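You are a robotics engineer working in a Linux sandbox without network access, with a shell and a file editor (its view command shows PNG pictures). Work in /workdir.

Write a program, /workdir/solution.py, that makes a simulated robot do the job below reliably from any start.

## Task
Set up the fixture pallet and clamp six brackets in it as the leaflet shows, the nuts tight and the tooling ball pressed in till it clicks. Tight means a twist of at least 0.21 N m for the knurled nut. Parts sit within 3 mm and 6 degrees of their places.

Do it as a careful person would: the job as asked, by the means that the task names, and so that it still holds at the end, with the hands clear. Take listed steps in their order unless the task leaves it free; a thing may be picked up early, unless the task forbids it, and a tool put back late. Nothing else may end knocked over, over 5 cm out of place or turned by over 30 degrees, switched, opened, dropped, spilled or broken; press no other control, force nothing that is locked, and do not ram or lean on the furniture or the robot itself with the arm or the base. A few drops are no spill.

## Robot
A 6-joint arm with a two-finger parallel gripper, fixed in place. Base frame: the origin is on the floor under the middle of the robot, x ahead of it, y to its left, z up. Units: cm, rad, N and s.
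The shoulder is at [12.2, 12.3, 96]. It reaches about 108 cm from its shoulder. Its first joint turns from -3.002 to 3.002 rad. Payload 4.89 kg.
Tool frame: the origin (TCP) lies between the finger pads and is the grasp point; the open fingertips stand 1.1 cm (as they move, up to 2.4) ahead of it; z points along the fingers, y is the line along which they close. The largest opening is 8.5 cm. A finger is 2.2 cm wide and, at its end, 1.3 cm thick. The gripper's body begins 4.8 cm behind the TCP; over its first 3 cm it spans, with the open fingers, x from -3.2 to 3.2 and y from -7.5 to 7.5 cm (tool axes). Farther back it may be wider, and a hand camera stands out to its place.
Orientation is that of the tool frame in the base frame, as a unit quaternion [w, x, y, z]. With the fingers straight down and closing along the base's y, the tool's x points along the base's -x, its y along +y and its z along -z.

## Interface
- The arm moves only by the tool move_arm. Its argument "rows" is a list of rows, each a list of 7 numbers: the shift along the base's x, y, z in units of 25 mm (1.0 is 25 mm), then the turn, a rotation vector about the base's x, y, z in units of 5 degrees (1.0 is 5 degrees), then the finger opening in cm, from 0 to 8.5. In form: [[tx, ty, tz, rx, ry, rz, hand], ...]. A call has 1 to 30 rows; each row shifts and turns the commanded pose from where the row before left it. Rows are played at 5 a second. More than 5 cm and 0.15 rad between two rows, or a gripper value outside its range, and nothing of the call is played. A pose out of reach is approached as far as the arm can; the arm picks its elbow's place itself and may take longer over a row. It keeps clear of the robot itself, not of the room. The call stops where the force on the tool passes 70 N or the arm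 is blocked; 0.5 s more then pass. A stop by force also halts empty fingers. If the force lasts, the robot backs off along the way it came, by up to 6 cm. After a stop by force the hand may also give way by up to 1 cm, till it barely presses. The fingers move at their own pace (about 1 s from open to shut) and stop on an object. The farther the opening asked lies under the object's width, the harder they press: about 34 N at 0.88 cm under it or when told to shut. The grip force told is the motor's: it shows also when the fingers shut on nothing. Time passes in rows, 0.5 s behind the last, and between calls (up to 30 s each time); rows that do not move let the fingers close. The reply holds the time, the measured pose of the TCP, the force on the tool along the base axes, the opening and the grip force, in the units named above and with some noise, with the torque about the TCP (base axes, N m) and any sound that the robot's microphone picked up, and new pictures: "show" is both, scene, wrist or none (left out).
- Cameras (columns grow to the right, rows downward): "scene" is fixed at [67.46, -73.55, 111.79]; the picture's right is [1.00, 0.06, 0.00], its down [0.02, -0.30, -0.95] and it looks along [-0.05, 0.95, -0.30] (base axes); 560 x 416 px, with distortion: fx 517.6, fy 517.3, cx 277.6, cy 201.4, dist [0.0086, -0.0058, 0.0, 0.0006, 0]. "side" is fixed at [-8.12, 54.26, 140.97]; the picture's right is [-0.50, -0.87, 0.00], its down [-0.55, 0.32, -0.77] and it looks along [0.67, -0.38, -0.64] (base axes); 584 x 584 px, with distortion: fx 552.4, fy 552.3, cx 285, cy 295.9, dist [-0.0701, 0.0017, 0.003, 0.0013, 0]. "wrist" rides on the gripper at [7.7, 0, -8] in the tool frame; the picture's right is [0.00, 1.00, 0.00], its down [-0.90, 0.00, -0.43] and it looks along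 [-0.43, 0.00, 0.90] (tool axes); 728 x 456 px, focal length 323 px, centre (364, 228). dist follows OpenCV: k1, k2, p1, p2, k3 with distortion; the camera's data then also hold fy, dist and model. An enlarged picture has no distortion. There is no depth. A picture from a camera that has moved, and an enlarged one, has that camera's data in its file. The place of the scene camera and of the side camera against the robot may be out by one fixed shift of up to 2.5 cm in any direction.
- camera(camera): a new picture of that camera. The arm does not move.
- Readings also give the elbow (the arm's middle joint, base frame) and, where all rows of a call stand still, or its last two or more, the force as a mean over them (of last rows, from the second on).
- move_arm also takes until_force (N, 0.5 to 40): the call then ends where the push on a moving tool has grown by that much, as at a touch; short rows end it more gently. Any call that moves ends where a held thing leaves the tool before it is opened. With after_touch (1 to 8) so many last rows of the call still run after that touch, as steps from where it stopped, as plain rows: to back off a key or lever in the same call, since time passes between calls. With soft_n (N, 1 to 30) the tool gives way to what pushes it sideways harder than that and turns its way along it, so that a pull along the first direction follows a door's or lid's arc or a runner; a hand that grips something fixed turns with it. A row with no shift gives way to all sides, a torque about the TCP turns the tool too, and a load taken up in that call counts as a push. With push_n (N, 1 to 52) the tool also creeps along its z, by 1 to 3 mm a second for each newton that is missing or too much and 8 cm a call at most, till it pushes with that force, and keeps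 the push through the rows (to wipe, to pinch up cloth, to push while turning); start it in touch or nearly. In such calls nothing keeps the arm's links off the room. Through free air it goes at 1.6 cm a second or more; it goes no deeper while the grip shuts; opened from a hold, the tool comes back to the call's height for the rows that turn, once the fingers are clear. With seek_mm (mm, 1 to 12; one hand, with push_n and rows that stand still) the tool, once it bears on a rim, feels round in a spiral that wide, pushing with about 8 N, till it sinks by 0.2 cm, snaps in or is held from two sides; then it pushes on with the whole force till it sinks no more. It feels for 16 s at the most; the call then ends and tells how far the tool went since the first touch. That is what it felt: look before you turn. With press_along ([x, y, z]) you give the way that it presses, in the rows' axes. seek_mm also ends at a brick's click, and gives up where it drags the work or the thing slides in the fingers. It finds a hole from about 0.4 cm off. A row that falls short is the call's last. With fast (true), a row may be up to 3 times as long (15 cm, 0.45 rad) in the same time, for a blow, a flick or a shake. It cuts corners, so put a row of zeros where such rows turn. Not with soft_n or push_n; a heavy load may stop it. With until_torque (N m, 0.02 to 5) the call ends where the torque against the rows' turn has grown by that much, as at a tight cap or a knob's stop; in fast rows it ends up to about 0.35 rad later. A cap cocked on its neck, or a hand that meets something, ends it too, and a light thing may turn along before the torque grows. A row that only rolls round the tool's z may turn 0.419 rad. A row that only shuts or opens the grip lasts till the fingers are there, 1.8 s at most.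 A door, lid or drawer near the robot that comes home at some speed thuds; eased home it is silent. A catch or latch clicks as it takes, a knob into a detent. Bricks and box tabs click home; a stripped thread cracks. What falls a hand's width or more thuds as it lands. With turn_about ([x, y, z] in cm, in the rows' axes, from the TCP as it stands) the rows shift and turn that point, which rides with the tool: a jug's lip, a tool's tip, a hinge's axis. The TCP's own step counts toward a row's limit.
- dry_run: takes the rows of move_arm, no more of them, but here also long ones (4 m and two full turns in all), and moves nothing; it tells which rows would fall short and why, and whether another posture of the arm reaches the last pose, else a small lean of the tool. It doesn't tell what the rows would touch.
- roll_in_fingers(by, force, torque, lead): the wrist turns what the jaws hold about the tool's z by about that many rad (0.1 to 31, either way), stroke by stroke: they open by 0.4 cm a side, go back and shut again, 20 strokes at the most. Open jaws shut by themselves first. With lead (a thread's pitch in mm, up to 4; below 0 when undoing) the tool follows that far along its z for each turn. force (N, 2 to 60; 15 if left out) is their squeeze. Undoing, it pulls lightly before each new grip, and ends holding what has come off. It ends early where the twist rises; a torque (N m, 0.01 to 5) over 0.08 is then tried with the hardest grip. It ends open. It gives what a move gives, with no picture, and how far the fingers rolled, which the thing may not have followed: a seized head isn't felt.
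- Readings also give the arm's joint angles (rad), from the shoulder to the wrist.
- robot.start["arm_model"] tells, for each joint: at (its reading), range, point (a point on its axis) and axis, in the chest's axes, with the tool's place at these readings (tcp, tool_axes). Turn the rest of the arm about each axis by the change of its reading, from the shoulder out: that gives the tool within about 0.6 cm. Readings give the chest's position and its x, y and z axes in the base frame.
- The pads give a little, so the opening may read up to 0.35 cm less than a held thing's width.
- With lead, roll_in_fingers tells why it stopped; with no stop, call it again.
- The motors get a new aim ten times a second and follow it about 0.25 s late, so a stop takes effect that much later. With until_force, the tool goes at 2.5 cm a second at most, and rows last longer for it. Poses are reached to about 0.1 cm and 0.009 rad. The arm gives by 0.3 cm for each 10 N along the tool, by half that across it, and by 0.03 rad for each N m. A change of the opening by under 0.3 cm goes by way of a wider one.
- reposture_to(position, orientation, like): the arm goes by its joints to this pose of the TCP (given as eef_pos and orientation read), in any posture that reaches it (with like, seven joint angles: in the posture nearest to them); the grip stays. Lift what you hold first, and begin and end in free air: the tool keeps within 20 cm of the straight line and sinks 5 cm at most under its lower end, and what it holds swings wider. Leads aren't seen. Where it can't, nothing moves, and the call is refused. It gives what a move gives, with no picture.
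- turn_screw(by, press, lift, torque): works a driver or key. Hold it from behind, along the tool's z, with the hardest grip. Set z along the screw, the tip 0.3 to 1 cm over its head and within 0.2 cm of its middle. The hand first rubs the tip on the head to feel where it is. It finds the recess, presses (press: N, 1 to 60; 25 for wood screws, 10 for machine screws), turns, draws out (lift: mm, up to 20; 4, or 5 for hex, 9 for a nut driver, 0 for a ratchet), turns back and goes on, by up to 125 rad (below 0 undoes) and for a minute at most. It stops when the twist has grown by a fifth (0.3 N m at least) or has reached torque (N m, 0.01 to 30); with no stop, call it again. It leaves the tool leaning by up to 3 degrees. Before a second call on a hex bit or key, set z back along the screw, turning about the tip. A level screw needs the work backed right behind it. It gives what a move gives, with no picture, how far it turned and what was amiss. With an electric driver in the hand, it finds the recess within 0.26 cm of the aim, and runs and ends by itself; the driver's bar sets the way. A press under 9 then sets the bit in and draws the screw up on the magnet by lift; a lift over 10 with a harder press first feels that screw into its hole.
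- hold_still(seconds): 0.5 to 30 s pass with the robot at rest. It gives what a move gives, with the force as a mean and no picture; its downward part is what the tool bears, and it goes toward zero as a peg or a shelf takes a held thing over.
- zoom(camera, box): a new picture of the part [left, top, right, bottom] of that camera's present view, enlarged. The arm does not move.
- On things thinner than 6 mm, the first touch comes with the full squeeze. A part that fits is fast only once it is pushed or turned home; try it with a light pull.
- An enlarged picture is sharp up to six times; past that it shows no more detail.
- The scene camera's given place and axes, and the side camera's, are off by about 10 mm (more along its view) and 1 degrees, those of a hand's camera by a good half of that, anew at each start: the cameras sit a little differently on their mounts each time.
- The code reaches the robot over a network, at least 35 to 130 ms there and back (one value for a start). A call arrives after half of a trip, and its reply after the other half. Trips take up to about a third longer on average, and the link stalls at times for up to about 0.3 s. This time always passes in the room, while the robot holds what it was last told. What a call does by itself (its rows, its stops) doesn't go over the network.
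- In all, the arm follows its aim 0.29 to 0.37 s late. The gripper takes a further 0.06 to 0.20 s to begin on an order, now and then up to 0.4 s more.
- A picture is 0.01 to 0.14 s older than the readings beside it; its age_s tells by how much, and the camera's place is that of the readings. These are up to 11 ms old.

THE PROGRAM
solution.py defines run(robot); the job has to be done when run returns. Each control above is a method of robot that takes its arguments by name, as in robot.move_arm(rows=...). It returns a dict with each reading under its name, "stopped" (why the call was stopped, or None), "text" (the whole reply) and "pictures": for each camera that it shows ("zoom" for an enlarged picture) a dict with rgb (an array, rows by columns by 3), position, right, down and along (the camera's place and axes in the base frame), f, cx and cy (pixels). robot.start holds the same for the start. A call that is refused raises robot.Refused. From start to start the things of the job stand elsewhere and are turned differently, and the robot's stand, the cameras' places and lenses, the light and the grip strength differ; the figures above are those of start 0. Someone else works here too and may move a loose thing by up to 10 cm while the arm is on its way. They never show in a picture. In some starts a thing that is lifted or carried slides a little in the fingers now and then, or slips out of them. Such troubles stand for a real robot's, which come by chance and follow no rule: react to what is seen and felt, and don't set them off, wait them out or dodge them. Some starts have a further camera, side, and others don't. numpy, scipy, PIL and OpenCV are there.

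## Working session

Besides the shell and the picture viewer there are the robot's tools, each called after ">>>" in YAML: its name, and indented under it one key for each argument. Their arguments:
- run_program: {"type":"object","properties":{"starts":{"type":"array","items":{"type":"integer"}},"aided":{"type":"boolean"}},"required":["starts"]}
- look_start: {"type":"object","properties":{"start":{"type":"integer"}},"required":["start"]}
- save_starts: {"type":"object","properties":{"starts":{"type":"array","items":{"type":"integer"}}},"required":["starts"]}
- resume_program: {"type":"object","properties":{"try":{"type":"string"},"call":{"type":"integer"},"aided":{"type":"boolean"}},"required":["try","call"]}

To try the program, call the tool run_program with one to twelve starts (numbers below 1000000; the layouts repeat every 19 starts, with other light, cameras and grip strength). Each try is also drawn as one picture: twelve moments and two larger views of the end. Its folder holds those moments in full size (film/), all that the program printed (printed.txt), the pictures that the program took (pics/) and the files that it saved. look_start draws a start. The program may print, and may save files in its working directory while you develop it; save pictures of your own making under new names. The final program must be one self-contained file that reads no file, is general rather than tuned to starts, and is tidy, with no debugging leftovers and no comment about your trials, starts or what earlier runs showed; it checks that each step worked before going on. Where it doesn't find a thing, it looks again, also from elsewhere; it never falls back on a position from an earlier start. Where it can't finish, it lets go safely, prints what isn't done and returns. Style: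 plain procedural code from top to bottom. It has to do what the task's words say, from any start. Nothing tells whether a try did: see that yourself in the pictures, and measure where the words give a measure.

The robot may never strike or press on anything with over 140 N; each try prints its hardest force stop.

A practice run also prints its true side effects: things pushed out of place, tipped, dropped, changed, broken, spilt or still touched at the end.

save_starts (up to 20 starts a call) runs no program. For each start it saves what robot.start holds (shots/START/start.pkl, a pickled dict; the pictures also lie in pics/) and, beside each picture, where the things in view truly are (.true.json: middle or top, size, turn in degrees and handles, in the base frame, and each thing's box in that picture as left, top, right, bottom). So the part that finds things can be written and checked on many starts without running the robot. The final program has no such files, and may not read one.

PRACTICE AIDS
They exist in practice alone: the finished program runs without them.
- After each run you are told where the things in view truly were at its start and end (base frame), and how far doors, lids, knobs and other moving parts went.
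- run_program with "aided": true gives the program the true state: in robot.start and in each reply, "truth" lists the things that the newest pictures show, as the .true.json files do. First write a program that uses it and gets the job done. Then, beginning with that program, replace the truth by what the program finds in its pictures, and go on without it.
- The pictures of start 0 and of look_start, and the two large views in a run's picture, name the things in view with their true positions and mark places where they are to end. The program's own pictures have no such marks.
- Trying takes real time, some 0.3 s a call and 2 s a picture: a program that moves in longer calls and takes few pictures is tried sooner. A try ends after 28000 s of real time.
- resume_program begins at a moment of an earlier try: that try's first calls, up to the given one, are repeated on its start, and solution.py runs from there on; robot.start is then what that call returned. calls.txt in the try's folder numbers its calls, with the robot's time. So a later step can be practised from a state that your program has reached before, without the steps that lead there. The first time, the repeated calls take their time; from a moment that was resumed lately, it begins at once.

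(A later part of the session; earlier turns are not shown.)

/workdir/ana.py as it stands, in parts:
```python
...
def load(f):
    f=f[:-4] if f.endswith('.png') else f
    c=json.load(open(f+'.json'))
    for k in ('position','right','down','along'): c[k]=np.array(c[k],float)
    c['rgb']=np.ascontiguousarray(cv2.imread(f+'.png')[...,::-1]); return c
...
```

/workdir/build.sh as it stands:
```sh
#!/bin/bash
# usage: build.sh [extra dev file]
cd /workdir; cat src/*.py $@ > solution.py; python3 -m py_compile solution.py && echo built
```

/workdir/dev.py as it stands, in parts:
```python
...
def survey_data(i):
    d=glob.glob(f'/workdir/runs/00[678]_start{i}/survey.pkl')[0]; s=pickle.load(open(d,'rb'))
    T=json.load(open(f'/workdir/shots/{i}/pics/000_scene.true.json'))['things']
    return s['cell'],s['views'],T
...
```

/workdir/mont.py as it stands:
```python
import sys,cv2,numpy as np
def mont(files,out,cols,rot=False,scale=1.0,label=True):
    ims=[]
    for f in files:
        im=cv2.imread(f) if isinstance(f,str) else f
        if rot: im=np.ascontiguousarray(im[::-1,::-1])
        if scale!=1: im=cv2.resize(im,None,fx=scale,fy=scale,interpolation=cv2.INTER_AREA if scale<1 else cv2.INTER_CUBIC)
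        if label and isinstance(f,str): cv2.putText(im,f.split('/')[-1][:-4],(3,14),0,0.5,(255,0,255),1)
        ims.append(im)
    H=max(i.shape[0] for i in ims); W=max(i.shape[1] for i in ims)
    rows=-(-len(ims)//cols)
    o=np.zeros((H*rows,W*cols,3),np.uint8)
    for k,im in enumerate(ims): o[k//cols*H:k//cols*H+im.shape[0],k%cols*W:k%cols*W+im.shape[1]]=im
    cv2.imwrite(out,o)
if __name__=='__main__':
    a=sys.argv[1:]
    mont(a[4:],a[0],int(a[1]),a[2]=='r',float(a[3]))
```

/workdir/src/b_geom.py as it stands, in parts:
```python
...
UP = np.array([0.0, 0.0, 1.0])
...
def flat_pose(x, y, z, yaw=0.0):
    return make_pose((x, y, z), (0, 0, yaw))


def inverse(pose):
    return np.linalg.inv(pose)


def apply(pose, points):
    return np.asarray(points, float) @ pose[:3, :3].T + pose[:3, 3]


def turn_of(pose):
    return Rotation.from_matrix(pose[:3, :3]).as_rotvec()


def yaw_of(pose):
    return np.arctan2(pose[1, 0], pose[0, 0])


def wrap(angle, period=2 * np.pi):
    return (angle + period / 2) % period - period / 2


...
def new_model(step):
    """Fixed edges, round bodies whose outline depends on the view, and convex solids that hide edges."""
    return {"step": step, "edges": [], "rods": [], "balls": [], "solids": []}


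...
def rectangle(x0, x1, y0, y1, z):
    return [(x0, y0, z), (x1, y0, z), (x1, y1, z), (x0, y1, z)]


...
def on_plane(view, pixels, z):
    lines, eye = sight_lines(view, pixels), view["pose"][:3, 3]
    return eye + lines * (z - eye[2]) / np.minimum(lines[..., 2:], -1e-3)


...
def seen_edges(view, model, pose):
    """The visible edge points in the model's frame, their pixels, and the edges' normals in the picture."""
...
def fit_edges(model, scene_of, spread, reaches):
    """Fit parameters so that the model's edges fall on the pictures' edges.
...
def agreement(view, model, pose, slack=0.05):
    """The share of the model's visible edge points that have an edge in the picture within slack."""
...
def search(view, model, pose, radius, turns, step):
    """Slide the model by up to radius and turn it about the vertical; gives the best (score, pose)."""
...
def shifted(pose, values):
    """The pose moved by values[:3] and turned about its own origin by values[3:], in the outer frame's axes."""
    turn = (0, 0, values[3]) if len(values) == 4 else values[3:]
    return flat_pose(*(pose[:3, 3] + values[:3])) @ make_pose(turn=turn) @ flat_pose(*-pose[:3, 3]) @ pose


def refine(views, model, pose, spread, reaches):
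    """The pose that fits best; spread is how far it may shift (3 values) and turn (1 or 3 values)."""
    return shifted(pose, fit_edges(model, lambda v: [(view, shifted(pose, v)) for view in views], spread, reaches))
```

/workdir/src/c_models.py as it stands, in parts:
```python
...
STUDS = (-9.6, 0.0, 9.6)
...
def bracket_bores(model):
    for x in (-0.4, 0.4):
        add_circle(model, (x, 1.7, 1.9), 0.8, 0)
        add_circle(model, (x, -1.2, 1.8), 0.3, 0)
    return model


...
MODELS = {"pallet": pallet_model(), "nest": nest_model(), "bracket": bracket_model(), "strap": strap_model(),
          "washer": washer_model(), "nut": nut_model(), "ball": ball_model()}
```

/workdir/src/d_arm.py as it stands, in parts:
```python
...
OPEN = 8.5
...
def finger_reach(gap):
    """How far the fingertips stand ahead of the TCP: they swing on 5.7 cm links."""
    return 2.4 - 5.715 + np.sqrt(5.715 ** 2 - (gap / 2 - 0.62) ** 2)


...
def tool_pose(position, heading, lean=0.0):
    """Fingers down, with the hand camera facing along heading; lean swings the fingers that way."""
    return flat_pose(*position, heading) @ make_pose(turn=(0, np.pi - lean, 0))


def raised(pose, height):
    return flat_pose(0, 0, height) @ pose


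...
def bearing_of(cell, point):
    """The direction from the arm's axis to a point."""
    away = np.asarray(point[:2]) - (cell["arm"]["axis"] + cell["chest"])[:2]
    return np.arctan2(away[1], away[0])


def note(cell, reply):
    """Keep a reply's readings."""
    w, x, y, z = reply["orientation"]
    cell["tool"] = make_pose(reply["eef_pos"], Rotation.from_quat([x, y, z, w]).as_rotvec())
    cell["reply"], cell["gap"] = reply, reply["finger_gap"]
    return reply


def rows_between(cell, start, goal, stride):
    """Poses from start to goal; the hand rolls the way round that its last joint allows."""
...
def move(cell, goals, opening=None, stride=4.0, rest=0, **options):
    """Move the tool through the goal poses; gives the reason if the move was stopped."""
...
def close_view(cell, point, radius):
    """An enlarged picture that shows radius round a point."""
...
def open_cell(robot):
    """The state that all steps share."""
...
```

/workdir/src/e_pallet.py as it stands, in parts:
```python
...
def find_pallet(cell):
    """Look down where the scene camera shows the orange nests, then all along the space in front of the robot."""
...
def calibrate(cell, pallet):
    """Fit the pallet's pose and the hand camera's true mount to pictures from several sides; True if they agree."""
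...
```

```bash
cd /workdir
python3 - <<'E'
from dev import *
cell,V,T=survey_data(0); P=cell['pallet']
v=V[3]
for px,z in (((915-728,659-456),75.8),((993-728,749-456),75.8),((1118-728,613-456),74.0)):
    p=np.array([727-px[0],455-px[1]]); print(on_plane(v,p,z))
E
head -20 runs/010_start0/calls.txt | cut -c1-150
cat > dev_m2.py <<'E'

import pickle,builtins,os
LOG=open('log.txt','w')
def log(*a): builtins.print(*a,file=LOG,flush=True)
np.set_printoptions(precision=3,suppress=True,linewidth=150)
def err(a,b): return np.r_[a[:3,3]-b[:3,3],np.degrees(turn_of(a@inverse(b)))]
class Count:
    def __init__(s,r,n=0): s.r=r; s.n=n; s.start=r.start; s.Refused=r.Refused
    def __getattr__(s,k):
        def f(**kw): s.n+=1; return getattr(s.r,k)(**kw)
        return f
NP=[0]
def shot(view,model,pose,name):
    im=np.ascontiguousarray(view['rgb'][...,::-1]).copy()
    for p in seen_edges(view,model,pose)[1]: cv2.circle(im,tuple((p*16).astype(int)),14,(255,0,255),-1,cv2.LINE_AA,4)
    NP[0]+=1; cv2.imwrite('d%03d_%s.jpg'%(NP[0],name),im)
    pickle.dump(({k:view[k] for k in ('rgb','f','pose','screens','centre','tool')},pose),open('d%03d_%s.pkl'%(NP[0],name),'wb'))
def settle(cell, goal):
    for k in range(5):
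        miss, twist = goal[:3, 3] - cell["tool"][:3, 3], turn_of(goal @ inverse(cell["tool"]))
        if np.abs(miss[:2]).max() < 0.06 and abs(miss[2])<0.1 and np.abs(twist).max() < 0.008: break
        cell["aim"]=shifted(goal,-0.7*np.r_[miss,twist]); move(cell, [goal], rest=1)
    log('   settled',k,err(cell['tool'],goal))
GRIP={"nest": (1.8, 1.7), "bracket": (5.78, 2.4), "strap": (2.76, 0.25), "washer": (2.4, 0.12), "nut": (2.96, 0.7), "ball": (1.6, 1.5)}
SIZE={"nest":5.5,"bracket":3.8,"strap":4.2,"washer":1.6,"nut":2,"ball":2.4}
def inspect(cell,kind,pose,radius):
    m=MODELS[kind]; view=close_view(cell,apply(pose,m['middle']),SIZE[kind]+radius*.7)
    turns=np.radians(np.arange(-6,7,2)) if kind in('nest','bracket','strap') else [0]
    pose=search(view,m,pose,radius,turns,0.1)[1]
    pose=refine([view],m,pose,(.3,.3,.03,.05 if len(turns)>1 else 1e-4),(.3,.2,.1,.06))
    shot(view,m,pose,kind+'_look'); return agreement(view,m,pose),pose,view
def in_hand(cell,kind,held):
    m=MODELS[kind]; pose=cell['tool']@held
    view=close_view(cell,apply(pose,m['middle']),SIZE[kind])
    v=fit_edges(m,lambda v:[(view,view['tool']@shifted(held,v))],(.3,.2,.2,.03,.1,.03),(.3,.2,.1,.06,.04))
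    new=shifted(held,v); shot(view,m,view['tool']@new,kind+'_held')
    log('  in hand',v[:3],np.degrees(v[3:]),'agree %.2f'%agreement(view,m,view['tool']@new),'tool gap',err(view['tool'],cell['tool']))
    return inverse(cell['tool'])@view['tool']@new
def transit(cell,goal,opening=None):
    z=cell['pallet'][2,3]+14
    a=raised(cell['aim'],max(0,z-cell['aim'][2,3])); b=raised(goal,max(0,z-goal[2,3]))
    return move(cell,[a,b,goal],opening,rest=1)
def F(cell): return cell['reply']['wrist_force'],cell['reply']['wrist_torque'],cell['gap'],cell['reply']['grip_force']
def do(cell,kind,pose,target):
    log('==',kind,'call',cell['robot'].n)
    w,tip=GRIP[kind]; P=cell['pallet']; robot=cell['robot']
    def grasp(pose,h): return tool_pose(pose[:3,3]+UP*(tip+finger_reach(w)),h)
    b=bearing_of(cell,pose[:3,3])
    if kind=='nest': rel=np.pi/2
    else: rel=0
    if kind in('nest','bracket','strap'):
        if abs(wrap(yaw_of(pose)+rel-b))>np.pi/2: pose=pose@flat_pose(0,0,0,np.pi)
    else: pose=flat_pose(*pose[:3,3],b)
    transit(cell,raised(grasp(pose,yaw_of(pose)+rel),6),OPEN)
    a,new,view=inspect(cell,kind,pose,1.0); log('  look %.2f'%a,err(new,pose)); pose=new
    if kind=='bracket':
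        m=bracket_bores(new_model(0.1)); m['solids']=MODELS['bracket']['solids']
        sc=[agreement(view,m,pose@flat_pose(0,0,0,t),0.06) for t in (0,np.pi)]; log('  bores',sc)
        if sc[1]>sc[0]: target=target@flat_pose(0,0,0,np.pi)
    if kind in('washer','nut'): target=target@flat_pose(0,0,0,np.pi/2)
    if kind=='ball': target=target@flat_pose(0,0,0,-np.pi/2*-1)
    g=grasp(pose,yaw_of(pose)+rel)
    move(cell,[raised(g,4)],w+1.6,rest=2)
    s=move(cell,[g],stride=1,until_force=8); log('  down',s); settle(cell,g)
    move(cell,[],0,rest=4); log('  grip',F(cell))
    held=inverse(cell['tool'])@pose
    s=move(cell,[raised(cell['aim'],4)],stride=1.5,rest=1); log('  lift',s,F(cell))
    held=in_hand(cell,kind,held)
    entry={'nest':6.3,'bracket':1.2,'strap':6.3,'washer':6.3,'nut':6.3,'ball':1.6}[kind]+P[2,3]-target[2,3]
    s=transit(cell,raised(target,entry+1.5)@inverse(held)); log('  carry',s,F(cell))
    held=in_hand(cell,kind,held)
    g=raised(target,entry+0.3)@inverse(held)
    move(cell,[g],stride=1,rest=1); settle(cell,g)
    pickle.dump(dict({k:v for k,v in cell.items() if k not in('robot','reply')},held=held,target=target,n=robot.n),open('cell%d.pkl'%robot.n,'wb'))
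    log('  over entry, call',robot.n)
    s=move(cell,[raised(target,-0.3)@inverse(held)],stride=0.3,until_force=7)
    log('  insert',s and s[:30],err(cell['tool']@held,target),F(cell))
    if kind=='nut':
        for k in range(4):
            r=note(cell,robot.roll_in_fingers(by=20,force=15,torque=0.35,lead=1.25)); log(r['text']); cell['aim']=cell['tool']
            log('  nut',err(cell['tool']@held,target))
            if r['stopped']: break
    if kind=='ball':
        for f in (15,25,35):
            s=move(cell,[raised(cell['aim'],-2)],stride=0.1,until_force=f); log(cell['reply']['text']); log('  ball',err(cell['tool']@held,target))
            if 'click' in cell['reply']['text']: break
    move(cell,[],w+1.2,rest=3); log('  let go',F(cell))
    move(cell,[raised(cell['aim'],6)],stride=1.5,rest=1)
    a,new,view=inspect(cell,kind,target,0.4); log('  check %.2f'%a,err(new,target))
def run(robot):
    T=robot.start['truth']
    robot=Count(robot); cell=open_cell(robot)
    P=find_pallet(cell); ok=calibrate(cell,P); P=cell['pallet']
    log(ok,P[:3,3],np.degrees(yaw_of(P)))
    T=T if isinstance(T,list) else T['things']
    def of(name): return [flat_pose(*t['centre'][:2],t['foot_top_z'][0],np.radians(t['yaw'])) for t in T if t['name']==name]
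    for x,p in zip(STUDS,of('twin nest')): do(cell,'nest',p,P@flat_pose(x,0,0))
    for k,p in enumerate(of('pallet bracket')[:2]): do(cell,'bracket',p,P@flat_pose(0+(2.4,-2.4)[k],0,0.6))
    do(cell,'strap',of('strap clamp')[0],P@flat_pose(0,0,3.6))
    do(cell,'washer',of('thick washer')[0],P@flat_pose(0,0,4.8))
    do(cell,'nut',of('knurled nut')[0],P@flat_pose(0,0,5.4))
    do(cell,'ball',flat_pose(*BALL,74.0),P@flat_pose(4.8,6.0,0.25))
E
```

```text
[71.225  9.044 75.8  ]
[71.001 -4.179 75.8  ]
[91.608 -1.154 74.   ]
1 2.4 s move_arm
2 2.5 s camera
3 6.1 s move_arm
4 6.1 s zoom
5 10.4 s move_arm
6 10.4 s zoom
7 14.1 s move_arm
8 14.2 s zoom
9 17.6 s move_arm
10 17.6 s zoom
11 21.5 s move_arm
12 21.5 s zoom
13 28.2 s move_arm
14 29.9 s move_arm
15 31.0 s move_arm
16 34.2 s move_arm
17 35.5 s move_arm
18 36.8 s move_arm
19 38.5 s move_arm
20 39.7 s move_arm
```

```bash
cd /workdir && sed -i 's/flat_pose(\*BALL,74.0)/flat_pose(91.6,-1.15,74.0)/' dev_m2.py && ./build.sh dev_m2.py
```

```text
built
```

>>> run_program:
  starts: [0]
  aided: true

```text
start 0: the program ran to its end; ended at 284 s after 170 calls; force stops 0; side effects: none; picture: runs/011_start0/film.png
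truly, at the start (base frame, cm): twin nest middle [58.6, 34.2, 75.7], turned 135.0 degrees; pallet bracket middle [29.7, 47.9, 75.8], turned 128.0 degrees; pallet bracket middle [33.3, 27.7, 76.2], turned 109.0 degrees; strap clamp middle [68.6, -12.5, 74.6], turned 57.0 degrees; thick washer middle [76.0, -0.3, 76.0], turned -45.0 degrees; twin nest middle [66.2, 21.0, 75.7], turned -26.0 degrees; pallet bracket middle [44.6, 31.9, 76.2], turned 158.0 degrees; pallet bracket middle [23.9, 40.2, 75.8], turned 111.0 degrees; strap clamp middle [86.5, -13.9, 74.6], turned -73.0 degrees; thick washer middle [79.6, -3.9, 76.0], turned -45.0 degrees; twin nest middle [80.3, 14.6, 75.7], turned 117.0 degrees; pallet bracket middle [48.2, 53.9, 75.8], turned 47.0 degrees; pallet bracket middle [50.1, 44.7, 75.8], turned 128.0 degrees; strap clamp middle [75.8, -18.5, 74.6], turned -165.0 degrees; thick washer middle [83.1, -7.4, 76.0], turned -45.0 degrees; knurled nut middle [59.4, -7.9, 74.9], turned 163.0 degrees
truly, at the end (base frame, cm): twin nest middle [47.9, 16.9, 77.9], turned 135.0 degrees; pallet bracket middle [56.4, 8.4, 78.8], turned -45.0 degrees; pallet bracket middle [53.0, 11.8, 78.8], turned -45.0 degrees; strap clamp middle [54.7, 10.2, 80.6], turned -45.0 degrees; thick washer middle [54.7, 10.0, 81.5], turned 1.0 degrees; twin nest middle [54.7, 10.1, 77.9], turned -45.0 degrees; pallet bracket middle [44.6, 31.9, 76.2], turned 158.0 degrees; pallet bracket middle [23.9, 40.2, 75.8], turned 111.0 degrees; strap clamp middle [86.5, -13.9, 74.6], turned -73.0 degrees; thick washer middle [79.6, -3.9, 76.0], turned -45.0 degrees; twin nest middle [61.4, 3.3, 77.9], turned 135.0 degrees; pallet bracket middle [48.2, 53.9, 75.8], turned 47.0 degrees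; pallet bracket middle [50.1, 44.7, 75.8], turned 128.0 degrees; strap clamp middle [75.8, -18.5, 74.6], turned -165.0 degrees; thick washer middle [83.1, -7.4, 76.0], turned -45.0 degrees; knurled nut middle [54.7, 10.1, 83.3], turned -149.0 degrees
```

```bash
cd /workdir && cat runs/011_start0/log.txt | grep -v -E '^(chest|elbow|joint angles|orientation)' | cut -c1-220
```

```text
True [54.672 10.126 76.214] -45.07013290809899
== nest call 12
  look 0.97 [ 0.022 -0.035 -0.034  0.     0.     0.018]
  down None
   settled 3 [ 0.038  0.055  0.001 -0.     0.     0.01 ]
  grip ([0.8, 0.5, -1.2], [0.0, 0.05, -0.02], 1.82, 33.9)
  lift None ([0.7, 1.0, -2.0], [-0.02, 0.05, 0.01], 1.82, 33.4)
  in hand [-0.003  0.02   0.008] [-0.015  0.037 -0.089] agree 0.99 tool gap [ 0.021 -0.029 -0.016 -0.006 -0.092 -0.099]
  carry None ([-0.4, 0.8, -2.5], [0.0, 0.0, -0.02], 1.82, 33.7)
  in hand [-0.002  0.041 -0.024] [-0.088 -0.097 -0.121] agree 0.97 tool gap [-0.006 -0.021  0.014 -0.063 -0.007 -0.095]
   settled 1 [-0.013 -0.049 -0.014  0.045 -0.069  0.104]
  over entry, call 26
  insert stopped in row 23: the force o [-0.02  -0.049 -0.064 -0.148  0.099 -0.001] ([0.0, 0.7, 0.6], [-0.03, 0.04, 0.01], 1.82, 33.1)
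  let go ([0.1, 0.2, -0.6], [-0.03, 0.03, 0.01], 3.05, 0.0)
  check 0.96 [ 0.024 -0.017 -0.046  0.     0.     0.014]
== nest call 30
  look 0.97 [-0.029 -0.002 -0.029  0.     0.    -0.031]
  down None
   settled 1 [ 0.009 -0.018  0.006 -0.097 -0.061 -0.056]
  grip ([-0.1, 0.2, 0.5], [0.01, 0.04, 0.0], 1.8, 33.7)
  lift None ([0.4, 0.6, -2.5], [0.02, 0.0, -0.01], 1.8, 33.8)
  in hand [-0.023 -0.014  0.028] [ 0.069 -0.113 -0.055] agree 0.97 tool gap [ 0.007  0.009  0.032  0.082 -0.015 -0.071]
  carry None ([0.2, -0.2, -3.2], [0.02, 0.01, 0.01], 1.8, 33.8)
  in hand [0.02  0.003 0.033] [-0.05   0.124 -0.111] agree 0.95 tool gap [ 0.013 -0.007 -0.    -0.019 -0.066 -0.053]
   settled 3 [ 0.007 -0.051  0.028  0.35  -0.231 -0.271]
  over entry, call 44
  insert stopped in row 23: the force o [-0.054  0.006  0.458  0.244 -0.274 -0.271] ([-0.2, 0.4, -2.2], [0.03, 0.0, -0.01], 1.8, 34.1)
  let go ([-0.4, 0.3, -0.3], [0.02, -0.02, -0.02], 3.07, 0.1)
  check 0.96 [-0.028  0.004 -0.025  0.     0.     0.09 ]
== nest call 48
  look 0.95 [ 0.009 -0.017 -0.027  0.     0.    -0.136]
  down None
   settled 1 [-0.049  0.037  0.024  0.223  0.053  0.208]
  grip ([-0.1, -0.3, 0.0], [-0.05, 0.07, -0.01], 1.82, 33.9)
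  lift None ([-0.5, -0.5, -1.7], [-0.02, 0.01, 0.02], 1.82, 34.1)
  in hand [-0.004  0.065  0.026] [ 0.025 -0.152 -0.079] agree 0.97 tool gap [ 0.016  0.004 -0.015  0.034  0.045 -0.033]
  carry None ([-0.3, 0.0, -1.2], [0.01, 0.01, 0.0], 1.82, 34.1)
  in hand [ 0.02   0.001 -0.017] [ 0.05   0.086 -0.006] agree 0.95 tool gap [ 0.004  0.005  0.006  0.008  0.008 -0.035]
   settled 2 [ 0.008 -0.03   0.031  0.118 -0.019 -0.093]
  over entry, call 61
  insert None [ 0.004 -0.041 -0.049  0.268 -0.081 -0.093] ([-2.1, 4.0, 2.4], [0.04, 0.01, -0.01], 1.82, 33.3)
  let go ([0.5, 0.6, 1.0], [-0.01, 0.01, -0.02], 3.03, 0.0)
  check 0.96 [-0.028 -0.025 -0.041  0.     0.    -0.021]
== bracket call 65
  look 0.92 [-0.038 -0.005 -0.027  0.     0.     0.2  ]
  bores [0.977939784526825, 0.41029900312423706]
  down None
   settled 0 [-0.012 -0.015  0.097  0.106 -0.306 -0.048]
  grip ([0.2, 0.3, -0.9], [0.01, -0.02, -0.02], 5.8, 33.9)
  lift None ([0.3, 0.9, 0.6], [-0.02, 0.0, 0.06], 5.8, 33.1)
  in hand [-0.04   0.021  0.039] [ 0.006 -0.523 -0.101] agree 0.96 tool gap [-0.01  -0.016 -0.003  0.009  0.01  -0.031]
  carry None ([-1.0, 0.8, -0.8], [-0.03, -0.01, -0.02], 5.8, 33.7)
  in hand [-0.006 -0.02  -0.004] [ 0.135 -0.096  0.136] agree 0.91 tool gap [-0.006  0.022 -0.024 -0.014 -0.047  0.002]
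   settled 2 [ 0.002  0.026  0.019  0.101 -0.034  0.027]
  over entry, call 77
  insert stopped in row 5: the force on [ 0.039  0.032  0.138 -0.049 -0.096  0.028] ([0.3, 0.1, 2.0], [-0.07, 0.02, -0.01], 5.8, 33.0)
  let go ([-0.3, -0.8, -0.5], [0.0, -0.03, 0.0], 6.99, 0.0)
  check 0.81 [ 0.085 -0.075  0.009  0.     0.     0.115]
== bracket call 81
  look 0.87 [-0.053  0.007 -0.021  0.     0.    -0.433]
  bores [0.9710144996643066, 0.4142410159111023]
  down None
   settled 0 [-0.057 -0.007 -0.039  0.119 -0.227 -0.015]
  grip ([0.1, 0.1, 0.5], [-0.01, 0.02, -0.02], 5.82, 33.1)
  lift None ([0.8, 1.0, 0.0], [-0.02, -0.01, 0.02], 5.82, 33.2)
  in hand [-0.057  0.051  0.014] [-0.011 -0.529 -0.058] agree 0.90 tool gap [-0.011 -0.027  0.016 -0.003  0.036  0.071]
  carry None ([0.5, 0.1, -0.3], [0.0, 0.01, -0.01], 5.82, 33.1)
  in hand [-0.019 -0.02   0.007] [ 0.293 -0.182  0.312] agree 0.93 tool gap [-0.005  0.019  0.006  0.027 -0.001 -0.046]
   settled 1 [-0.049 -0.053 -0.053 -0.211 -0.211  0.342]
  over entry, call 92
  insert stopped in row 5: the force on [ 0.009 -0.015  0.177 -0.167 -0.106  0.343] ([-1.1, 0.8, 1.0], [-0.01, 0.08, -0.01], 5.82, 32.8)
  let go ([-0.1, 0.6, 0.5], [0.01, 0.02, 0.01], 6.99, 0.1)
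  check 0.76 [ 0.05  -0.116  0.005  0.     0.     0.425]
== strap call 96
  look 0.84 [ 0.058 -0.041  0.001  0.     0.     0.025]
  down None
   settled 2 [-0.008 -0.039 -0.02   0.055 -0.101  0.205]
  grip ([-0.2, -0.6, -0.2], [0.01, 0.04, 0.0], 2.79, 33.2)
  lift None ([0.0, 0.4, -2.6], [0.01, 0.0, 0.01], 2.79, 33.8)
  in hand [-0.035  0.035 -0.004] [-0.009  0.54   0.108] agree 0.86 tool gap [ 0.019  0.017 -0.011 -0.031  0.013 -0.058]
  carry None ([0.2, -0.4, -1.6], [0.03, -0.02, -0.02], 2.79, 34.0)
  in hand [ 0.023  0.002 -0.008] [-0.087 -0.09   0.006] agree 0.95 tool gap [-0.017 -0.045 -0.008 -0.021  0.043  0.032]
   settled 4 [-0.027 -0.017 -0.     0.045  0.166  0.053]
  over entry, call 112
  insert stopped in row 11: the force o [-0.06   0.053  0.2    0.001  0.06   0.054] ([0.8, 0.3, -1.6], [0.0, -0.02, -0.02], 2.79, 33.9)
  let go ([0.1, 1.0, 0.3], [-0.01, -0.03, 0.01], 3.95, 0.0)
  check 0.88 [0.014 0.039 0.024 0.    0.    0.15 ]
== washer call 116
  look 0.97 [ 0.023 -0.049 -0.01   0.     0.     0.   ]
  down None
   settled 0 [-0.013 -0.021  0.059 -0.114  0.115 -0.213]
  grip ([-0.2, 0.0, -0.6], [0.01, -0.02, 0.01], 2.36, 33.6)
  lift None ([0.0, -0.3, 0.5], [-0.02, 0.03, 0.02], 2.36, 34.0)
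  in hand [-0.082 -0.025  0.114] [ 0.144 -0.579  0.001] agree 0.95 tool gap [ 0.013 -0.022  0.002  0.059  0.018 -0.093]
  carry None ([-0.1, 0.4, 0.8], [0.02, 0.01, -0.01], 2.36, 34.0)
  in hand [-0.023  0.024  0.042] [ 0.201 -0.374  0.003] agree 0.94 tool gap [ 0.028  0.004  0.016 -0.029 -0.063 -0.055]
   settled 1 [-0.051  0.045  0.017  0.196  0.025  0.053]
  over entry, call 127
  insert stopped in row 7: the force on [ 0.094  0.009  0.017 -0.123 -0.107 -0.093] ([0.7, -0.2, 0.1], [0.02, -0.01, -0.03], 2.36, 33.5)
  let go ([0.1, 0.0, -0.1], [0.01, -0.04, -0.01], 3.65, 0.0)
  check 0.93 [ 0.027 -0.046  0.007  0.     0.    -0.   ]
== nut call 131
  look 0.98 [-0.007 -0.011  0.004  0.     0.    -0.   ]
  down None
   settled 1 [-0.013 -0.019  0.041  0.131  0.22   0.041]
  grip ([-0.7, -0.2, -1.1], [0.03, 0.0, 0.01], 2.95, 33.8)
  lift None ([1.5, -0.6, 0.7], [0.04, -0.04, -0.01], 2.95, 34.4)
  in hand [-0.002 -0.009  0.072] [ 0.394 -0.053 -0.002] agree 0.99 tool gap [ 0.001 -0.003 -0.003 -0.076  0.018 -0.005]
  carry None ([0.8, -0.1, -0.2], [0.0, 0.02, -0.03], 2.94, 33.4)
  in hand [-0.098  0.023 -0.009] [ 0.546  1.703 -0.009] agree 0.28 tool gap [ 0.023  0.009 -0.005 -0.021 -0.014 -0.006]
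   settled 4 [-0.016 -0.104  0.677 -0.226 -0.244  0.104]
  over entry, call 147
  insert stopped in row 3: the force on [ 0.04  -0.093  1.896 -0.332 -0.288  0.102] ([-2.1, 0.7, 7.1], [-0.05, 0.05, -0.02], 0.0, 27.5)
time_s: 245.0
eef_pos: [54.56, 9.83, 86.68]
wrist_force: [-0.3, 0.3, 0.7]
mean force: [-0.48, -0.06, 1.0]
wrist_torque: [-0.01, -0.03, -0.01]
finger_gap: 0.0
grip_force: 28.0
fingers rolled: 0.0
strokes: 0
stopped: the jaws are shut, and hold nothing
  nut [ 0.027 -0.087  1.907 -0.226 -0.244  0.104]
  let go ([-0.6, 0.8, -0.1], [0.02, 0.03, 0.03], 4.22, 0.1)
  check 0.57 [ 0.228  0.269  0.001  0.     0.    -0.   ]
== ball call 152
  look 0.81 [-0.287  0.107  0.     0.     0.    -0.   ]
  down None
   settled 0 [-0.003  0.013 -0.057 -0.228  0.116  0.197]
  grip ([0.0, 0.1, 0.0], [-0.03, 0.02, -0.03], 1.56, 34.2)
  lift None ([0.4, 0.6, 0.1], [-0.01, 0.0, 0.03], 1.56, 33.6)
  in hand [-0.138  0.014  0.06 ] [-0.032 -1.854  0.001] agree 0.84 tool gap [-0.017 -0.023  0.023  0.051  0.013 -0.079]
  carry None ([-0.5, 1.1, -0.1], [-0.04, -0.01, -0.02], 1.56, 34.0)
  in hand [-0.031  0.012  0.043] [ 0.161  0.026 -0.001] agree 0.79 tool gap [-0.005 -0.001  0.005 -0.011  0.059 -0.091]
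   settled 1 [ 0.018  0.005  0.018 -0.101 -0.104  0.357]
  over entry, call 163
  insert stopped in row 7: the force on [ 0.059  0.032  0.388  0.109 -0.017  0.248] ([1.2, 3.0, -3.7], [0.12, -0.01, -0.01], 1.56, 33.4)
time_s: 272.6
eef_pos: [62.31, 10.98, 80.34]
wrist_force: [0.0, 3.0, 1.5]
wrist_torque: [0.05, 0.03, 0.01]
finger_gap: 1.56
grip_force: 33.4
joints allow a turn about the tool's z of: [3.84, -2.094]
heard: snap
stopped in row 14: the force on the tool changed by as much as was asked; the commanded pose now lies on the row's line, as far along as the tool got
  ball [ 0.033  0.048 -0.041  0.198 -0.226  0.4  ]
time_s: 275.7
eef_pos: [62.29, 10.96, 80.22]
wrist_force: [-0.2, 4.8, 1.4]
wrist_torque: [0.08, 0.01, 0.0]
finger_gap: 1.56
grip_force: 34.2
joints allow a turn about the tool's z of: [3.84, -2.094]
stopped in row 13: the force on the tool changed by as much as was asked; the commanded pose now lies on the row's line, as far along as the tool got
  ball [ 0.018  0.056 -0.161  0.605 -0.304  0.502]
time_s: 279.5
eef_pos: [62.29, 10.97, 80.22]
wrist_force: [-0.5, 4.1, 4.0]
wrist_torque: [0.08, 0.04, 0.03]
finger_gap: 1.56
grip_force: 33.8
joints allow a turn about the tool's z of: [3.84, -2.094]
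stopped in row 16: the force on the tool changed by as much as was asked; the commanded pose now lies on the row's line, as far along as the tool got
  ball [ 0.004  0.06  -0.161  0.514 -0.096  0.245]
  let go ([-0.1, -0.2, 0.1], [0.03, -0.02, -0.01], 2.85, 0.0)
  check 0.87 [-0.042 -0.027 -0.001  0.     0.     0.   ]
```

```bash
cd /workdir/runs/011_start0 && ls *.jpg | tr '\n' ' ' && python3 ../../mont.py /workdir/m.png 3 r 0.7 d013* d014*jpg d016*jpg d029*jpg d030*jpg d031*jpg d032*jpg d033*jpg d035*jpg d036*jpg 2>&1 | tail -1; python3 ../../mont.py /workdir/m.png 3 r 0.7 d013*jpg d015*jpg d016*jpg d029*jpg d030*jpg d031*jpg d032*jpg d035*jpg d036*jpg; sed -n 131,152p calls.txt
```

```text
d001_nest_look.jpg d002_nest_held.jpg d003_nest_held.jpg d004_nest_look.jpg d005_nest_look.jpg d006_nest_held.jpg d007_nest_held.jpg d008_nest_look.jpg d009_nest_look.jpg d010_nest_held.jpg d011_nest_held.jpg d012_nest_look.jpg d013_bracket_look.jpg d014_bracket_held.jpg d015_bracket_held.jpg d016_bracket_look.jpg d017_bracket_look.jpg d018_bracket_held.jpg d019_bracket_held.jpg d020_bracket_look.jpg d021_strap_look.jpg d022_strap_held.jpg d023_strap_held.jpg d024_strap_look.jpg d025_washer_look.jpg d026_washer_held.jpg d027_washer_held.jpg d028_washer_look.jpg d029_nut_look.jpg d030_nut_held.jpg d031_nut_held.jpg d032_nut_look.jpg d033_ball_look.jpg d034_ball_held.jpg d035_ball_held.jpg d036_ball_look.jpg TypeError: 'NoneType' object is not subscriptable
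131 219.5 s zoom
132 222.6 s move_arm
133 222.6 s zoom
134 224.0 s move_arm
135 226.3 s move_arm
136 227.5 s move_arm
137 229.6 s move_arm
138 231.1 s move_arm
139 231.2 s zoom
140 234.4 s move_arm
141 234.5 s zoom
142 236.1 s move_arm
143 237.2 s move_arm
144 238.3 s move_arm
145 239.4 s move_arm
146 240.6 s move_arm
147 241.7 s move_arm
148 242.8 s move_arm
149 245.0 s roll_in_fingers
150 247.1 s move_arm
151 248.8 s move_arm
152 248.9 s zoom
```

View /workdir/m.png

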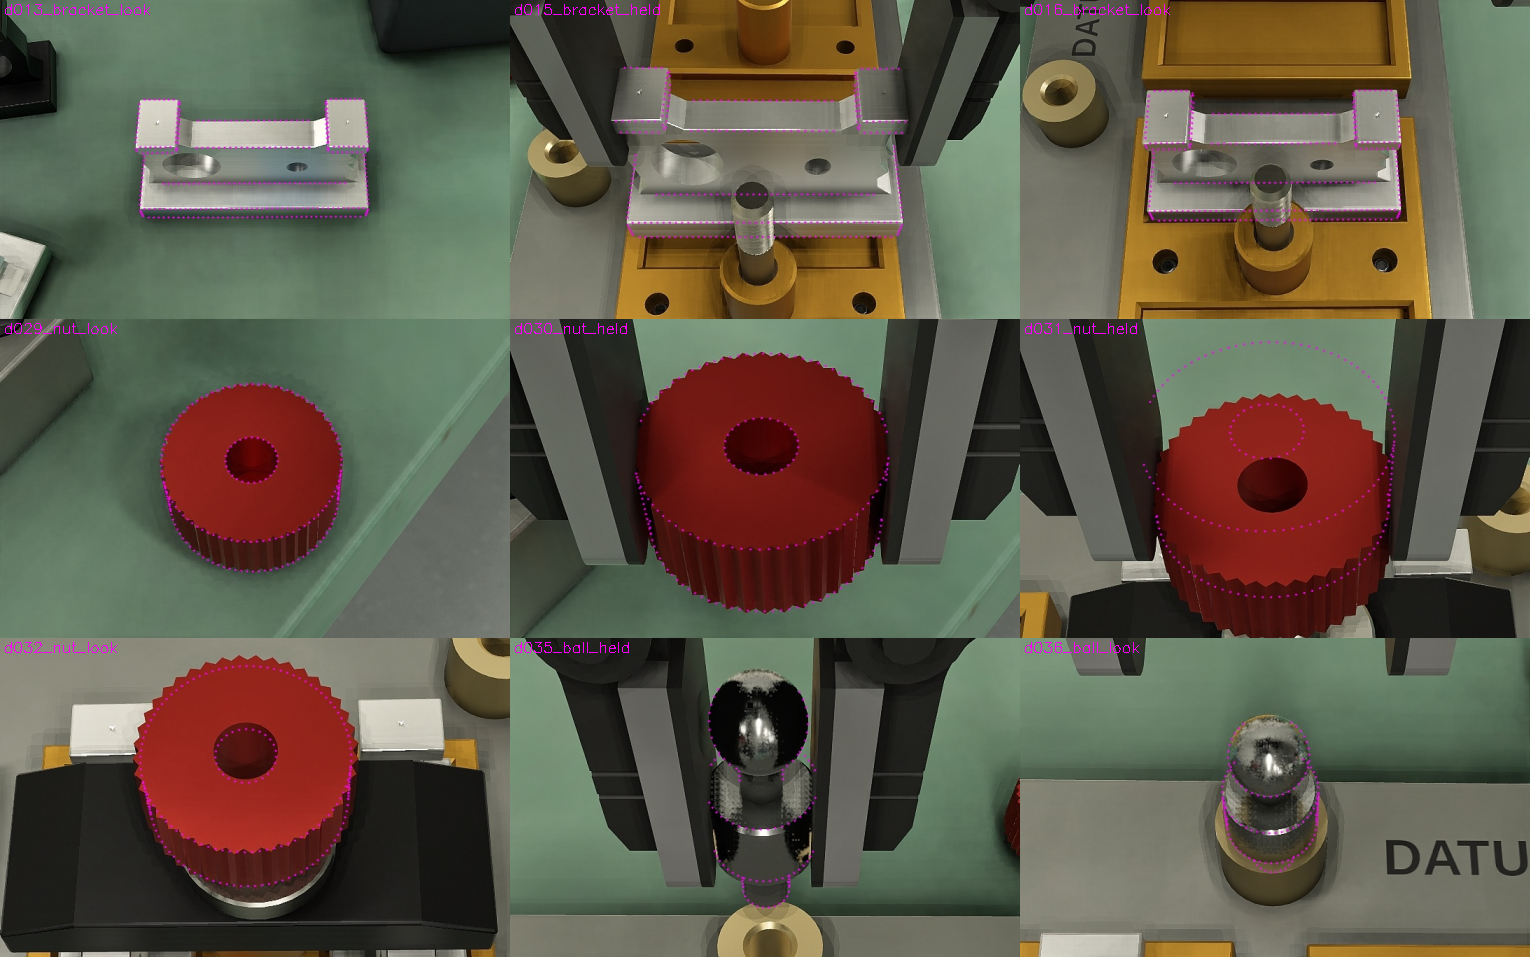

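```bash
cd /workdir
python3 - <<'E'
s=open('/workdir/dev_m2.py').read()
s=s[:s.index('def run(robot)')]+'''
def run(robot):
    cell=pickle.load(open('/workdir/runs/011_start0/cell147.pkl','rb')); cell['robot']=robot
    note(cell,robot.hold_still(seconds=0.5)); cell['aim']=cell['tool']; P=cell['pallet']
    pose=P@flat_pose(0,0,6.2); h=yaw_of(P)+np.pi/2
    g=tool_pose(pose[:3,3]+UP*(0.3+finger_reach(3)),h)
    transit(cell,raised(g,4),4.4)
    view=close_view(cell,apply(pose,(0,0,1)),2.2); p=refine([view],MODELS['nut'],pose,(.2,.2,.3,.05,.05,1e-4),(.3,.2,.1,.06)); log(err(p,pose),agreement(view,MODELS['nut'],p))
    move(cell,[g],stride=1); settle(cell,g)
    for k in range(4):
        r=note(cell,robot.roll_in_fingers(by=31,force=15,torque=0.35,lead=1.25)); log(r['text'], list(r)); cell['aim']=cell['tool']
        log('  nut',err(cell['tool'],g))
        if r['stopped']: break
    log('measure twist')
    g=tool_pose(apply(P,(0,0,5.6))+UP*(0.3+finger_reach(3)),h)
    move(cell,[g],4.0,rest=1); settle(cell,g); move(cell,[],0,rest=3); log(F(cell))
    for k in range(6):
        s=move(cell,[cell['aim']@flat_pose(0,0,0,0.04)],rest=2); log(s,F(cell),err(cell['tool'],g))
    move(cell,[],4.4,rest=3); move(cell,[raised(g,4)],rest=1)
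    pose=P@flat_pose(0,0,5.6)
    view=close_view(cell,apply(pose,(0,0,1)),2.2); p=refine([view],MODELS['nut'],pose,(.2,.2,.3,.05,.05,1e-4),(.3,.2,.1,.06)); log(err(p,pose),agreement(view,MODELS['nut'],p))
'''
open('/workdir/dev_m3.py','w').write(s)
E
./build.sh dev_m3.py; ls runs/011_start0/*.pkl | grep cell; tail -2 runs/011_start0/calls.txt
```

```text
built
runs/011_start0/cell112.pkl
runs/011_start0/cell127.pkl
runs/011_start0/cell147.pkl
runs/011_start0/cell163.pkl
runs/011_start0/cell26.pkl
runs/011_start0/cell44.pkl
runs/011_start0/cell61.pkl
runs/011_start0/cell77.pkl
runs/011_start0/cell92.pkl
169 283.7 s move_arm
170 283.8 s zoom
```

>>> resume_program:
  try: "011_start0"
  call: 170

```text
start 0: the program ran to its end; ended at 303 s after 16 calls; force stops 0; side effects: none; picture: runs/012_start0/film.png
truly, at the start (base frame, cm): twin nest middle [58.6, 34.2, 75.7], turned 135.0 degrees; pallet bracket middle [29.7, 47.9, 75.8], turned 128.0 degrees; pallet bracket middle [33.3, 27.7, 76.2], turned 109.0 degrees; strap clamp middle [68.6, -12.5, 74.6], turned 57.0 degrees; thick washer middle [76.0, -0.3, 76.0], turned -45.0 degrees; twin nest middle [66.2, 21.0, 75.7], turned -26.0 degrees; pallet bracket middle [44.6, 31.9, 76.2], turned 158.0 degrees; pallet bracket middle [23.9, 40.2, 75.8], turned 111.0 degrees; strap clamp middle [86.5, -13.9, 74.6], turned -73.0 degrees; thick washer middle [79.6, -3.9, 76.0], turned -45.0 degrees; twin nest middle [80.3, 14.6, 75.7], turned 117.0 degrees; pallet bracket middle [48.2, 53.9, 75.8], turned 47.0 degrees; pallet bracket middle [50.1, 44.7, 75.8], turned 128.0 degrees; strap clamp middle [75.8, -18.5, 74.6], turned -165.0 degrees; thick washer middle [83.1, -7.4, 76.0],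 turned -45.0 degrees; knurled nut middle [59.4, -7.9, 74.9], turned 163.0 degrees
truly, at the end (base frame, cm): twin nest middle [47.9, 16.9, 77.9], turned 135.0 degrees; pallet bracket middle [29.7, 47.9, 75.8], turned 128.0 degrees; pallet bracket middle [33.3, 27.7, 76.2], turned 109.0 degrees; strap clamp middle [68.6, -12.5, 74.6], turned 57.0 degrees; thick washer middle [76.0, -0.3, 76.0], turned -45.0 degrees; twin nest middle [54.7, 10.1, 77.9], turned -45.0 degrees; pallet bracket middle [44.6, 31.9, 76.2], turned 158.0 degrees; pallet bracket middle [23.9, 40.2, 75.8], turned 111.0 degrees; strap clamp middle [86.5, -13.9, 74.6], turned -73.0 degrees; thick washer middle [79.6, -3.9, 76.0], turned -45.0 degrees; twin nest middle [80.3, 14.6, 75.7], turned 117.0 degrees; pallet bracket middle [48.2, 53.9, 75.8], turned 47.0 degrees; pallet bracket middle [50.1, 44.7, 75.8], turned 128.0 degrees; strap clamp middle [75.8, -18.5, 74.6], turned -165.0 degrees; thick washer middle [83.1, -7.4, 76.0], turned -45.0 degrees; knurled nut middle [63.7, -9.9, 74.9], turned 164.0 degrees
```

```bash
cd /workdir && cat runs/012_start0/log.txt | grep -v -E '^(chest|elbow|joint angles|orientation)' | cut -c1-200 | head -30; cat runs/012_start0/printed.txt | head; diff <(cut -d' ' -f1-4 runs/012_start0/calls.txt) <(cut -d' ' -f1-4 runs/011_start0/calls.txt) | head -20
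```

```text
[ 0.054  0.063 -0.048 -0.235  0.594 -0.   ] 0.2749952971935272
   settled 0 [-0.022 -0.036 -0.036 -0.131  0.318  0.098]
time_s: 286.6
eef_pos: [54.64, 10.1, 85.02]
wrist_force: [0.1, 0.0, 0.5]
mean force: [0.21, -0.01, -0.04]
wrist_torque: [-0.02, 0.0, 0.01]
finger_gap: 0.01
grip_force: 25.1
fingers rolled: 0.0
strokes: 0
stopped: the jaws are shut, and hold nothing ['stopped', 'text', 'time_s', 'eef_pos', 'orientation', 'wrist_force', 'mean force', 'wrist_torque', 'finger_gap', 'grip_force', 'joint angles', 'elbow', '
  nut [-0.032 -0.026 -0.026 -0.168 -0.193  0.098]
measure twist
   settled 0 [-0.042 -0.016 -0.066 -0.106 -0.044 -0.263]
([0.0, -0.5, 0.7], [-0.2, -0.01, 0.07], 0.76, 33.8)
None ([-0.2, -0.9, -0.7], [-0.02, -0.01, 0.24], 0.76, 33.6) [-0.032 -0.026 -0.076 -0.106 -0.044 -1.859]
None ([0.1, 0.7, -0.2], [-0.08, 0.0, 0.19], 0.76, 33.3) [-0.032 -0.026 -0.076 -0.15   0.062 -4.22 ]
None ([0.6, 0.1, -0.5], [0.05, 0.06, 0.18], 0.76, 34.1) [-0.032 -0.026 -0.076 -0.106 -0.044 -6.393]
None ([0.4, -0.5, 0.4], [0.11, 0.12, 0.07], 0.76, 33.6) [-0.032 -0.026 -0.076 -0.106 -0.044 -8.93 ]
None ([0.6, -0.5, 0.0], [0.06, -0.01, 0.11], 0.76, 33.7) [ -0.032  -0.016  -0.066  -0.106  -0.044 -11.213]
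None ([0.7, 0.2, -0.5], [0.01, 0.04, 0.16], 0.71, 33.7) [ -0.022  -0.016  -0.066  -0.106  -0.044 -13.495]
[-0.026  0.053  0.018 -0.113 -0.533  0.   ] 0.1819765865802765
5c5
< 5 10.3 s move_arm
---
> 5 10.4 s move_arm
8c8
< 8 14.0 s zoom
---
> 8 14.1 s zoom
10c10
< 10 17.5 s zoom
---
> 10 17.6 s zoom
12,186c12,170
< 12 21.3 s zoom
< 13 25.9 s move_arm
< 14 26.0 s zoom
< 15 28.2 s move_arm
< 16 30.5 s move_arm
< 17 31.6 s move_arm
< 18 32.7 s move_arm
```

```bash
cd /workdir
cat > t6.py <<'E'
from dev import *
names={'twin nest':'nest','pallet bracket':'bracket','strap clamp':'strap','thick washer':'washer','knurled nut':'nut'}
import collections
R=collections.defaultdict(list)
for i in range(19):
    cell,V,T=survey_data(i); P=cell['pallet']
    for t in T:
        p=apply(inverse(P),t['centre']); R[names[t['name']]].append(p)
im=np.full((700,1300,3),255,np.uint8)
f=lambda p:(int((p[0]+70)*10),int((50-p[1])*10))
col=dict(nest=(0,140,255),bracket=(150,150,150),strap=(0,0,0),washer=(255,0,0),nut=(0,0,255))
cv2.rectangle(im,f((-16.4,-5.2)),f((16.4,7.6)),(0,200,0),1)
for x in range(-60,60,10): cv2.putText(im,str(x),f((x,-18)),0,.4,(0,0,0))
for y in range(-10,50,10): cv2.putText(im,str(y),f((-69,y)),0,.4,(0,0,0))
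for k,L in R.items():
    for p in L: cv2.circle(im,f(p),5,col[k],-1)
for i in range(19):
    cell,V,T=survey_data(i); P=cell['pallet']; a=apply(inverse(P),(6,0,74)); print(i,a[:2].round(0),end='; ')
cv2.imwrite('m.png',im)
E
python3 t6.py
```

```text
0 [-27. -42.]; 1 [-22. -52.]; 2 [-12. -62.]; 3 [-17. -57.]; 4 [-12. -62.]; 5 [ -7. -62.]; 6 [ -7. -57.]; 7 [-13. -51.]; 8 [-12. -47.]; 9 [-17. -57.]; 10 [-22. -52.]; 11 [-17. -47.]; 12 [ -7. -47.]; 13 [-27. -52.]; 14 [-17. -42.]; 15 [-17. -62.]; 16 [-17. -47.]; 17 [-12. -57.]; 18 [-22. -42.]; 
```

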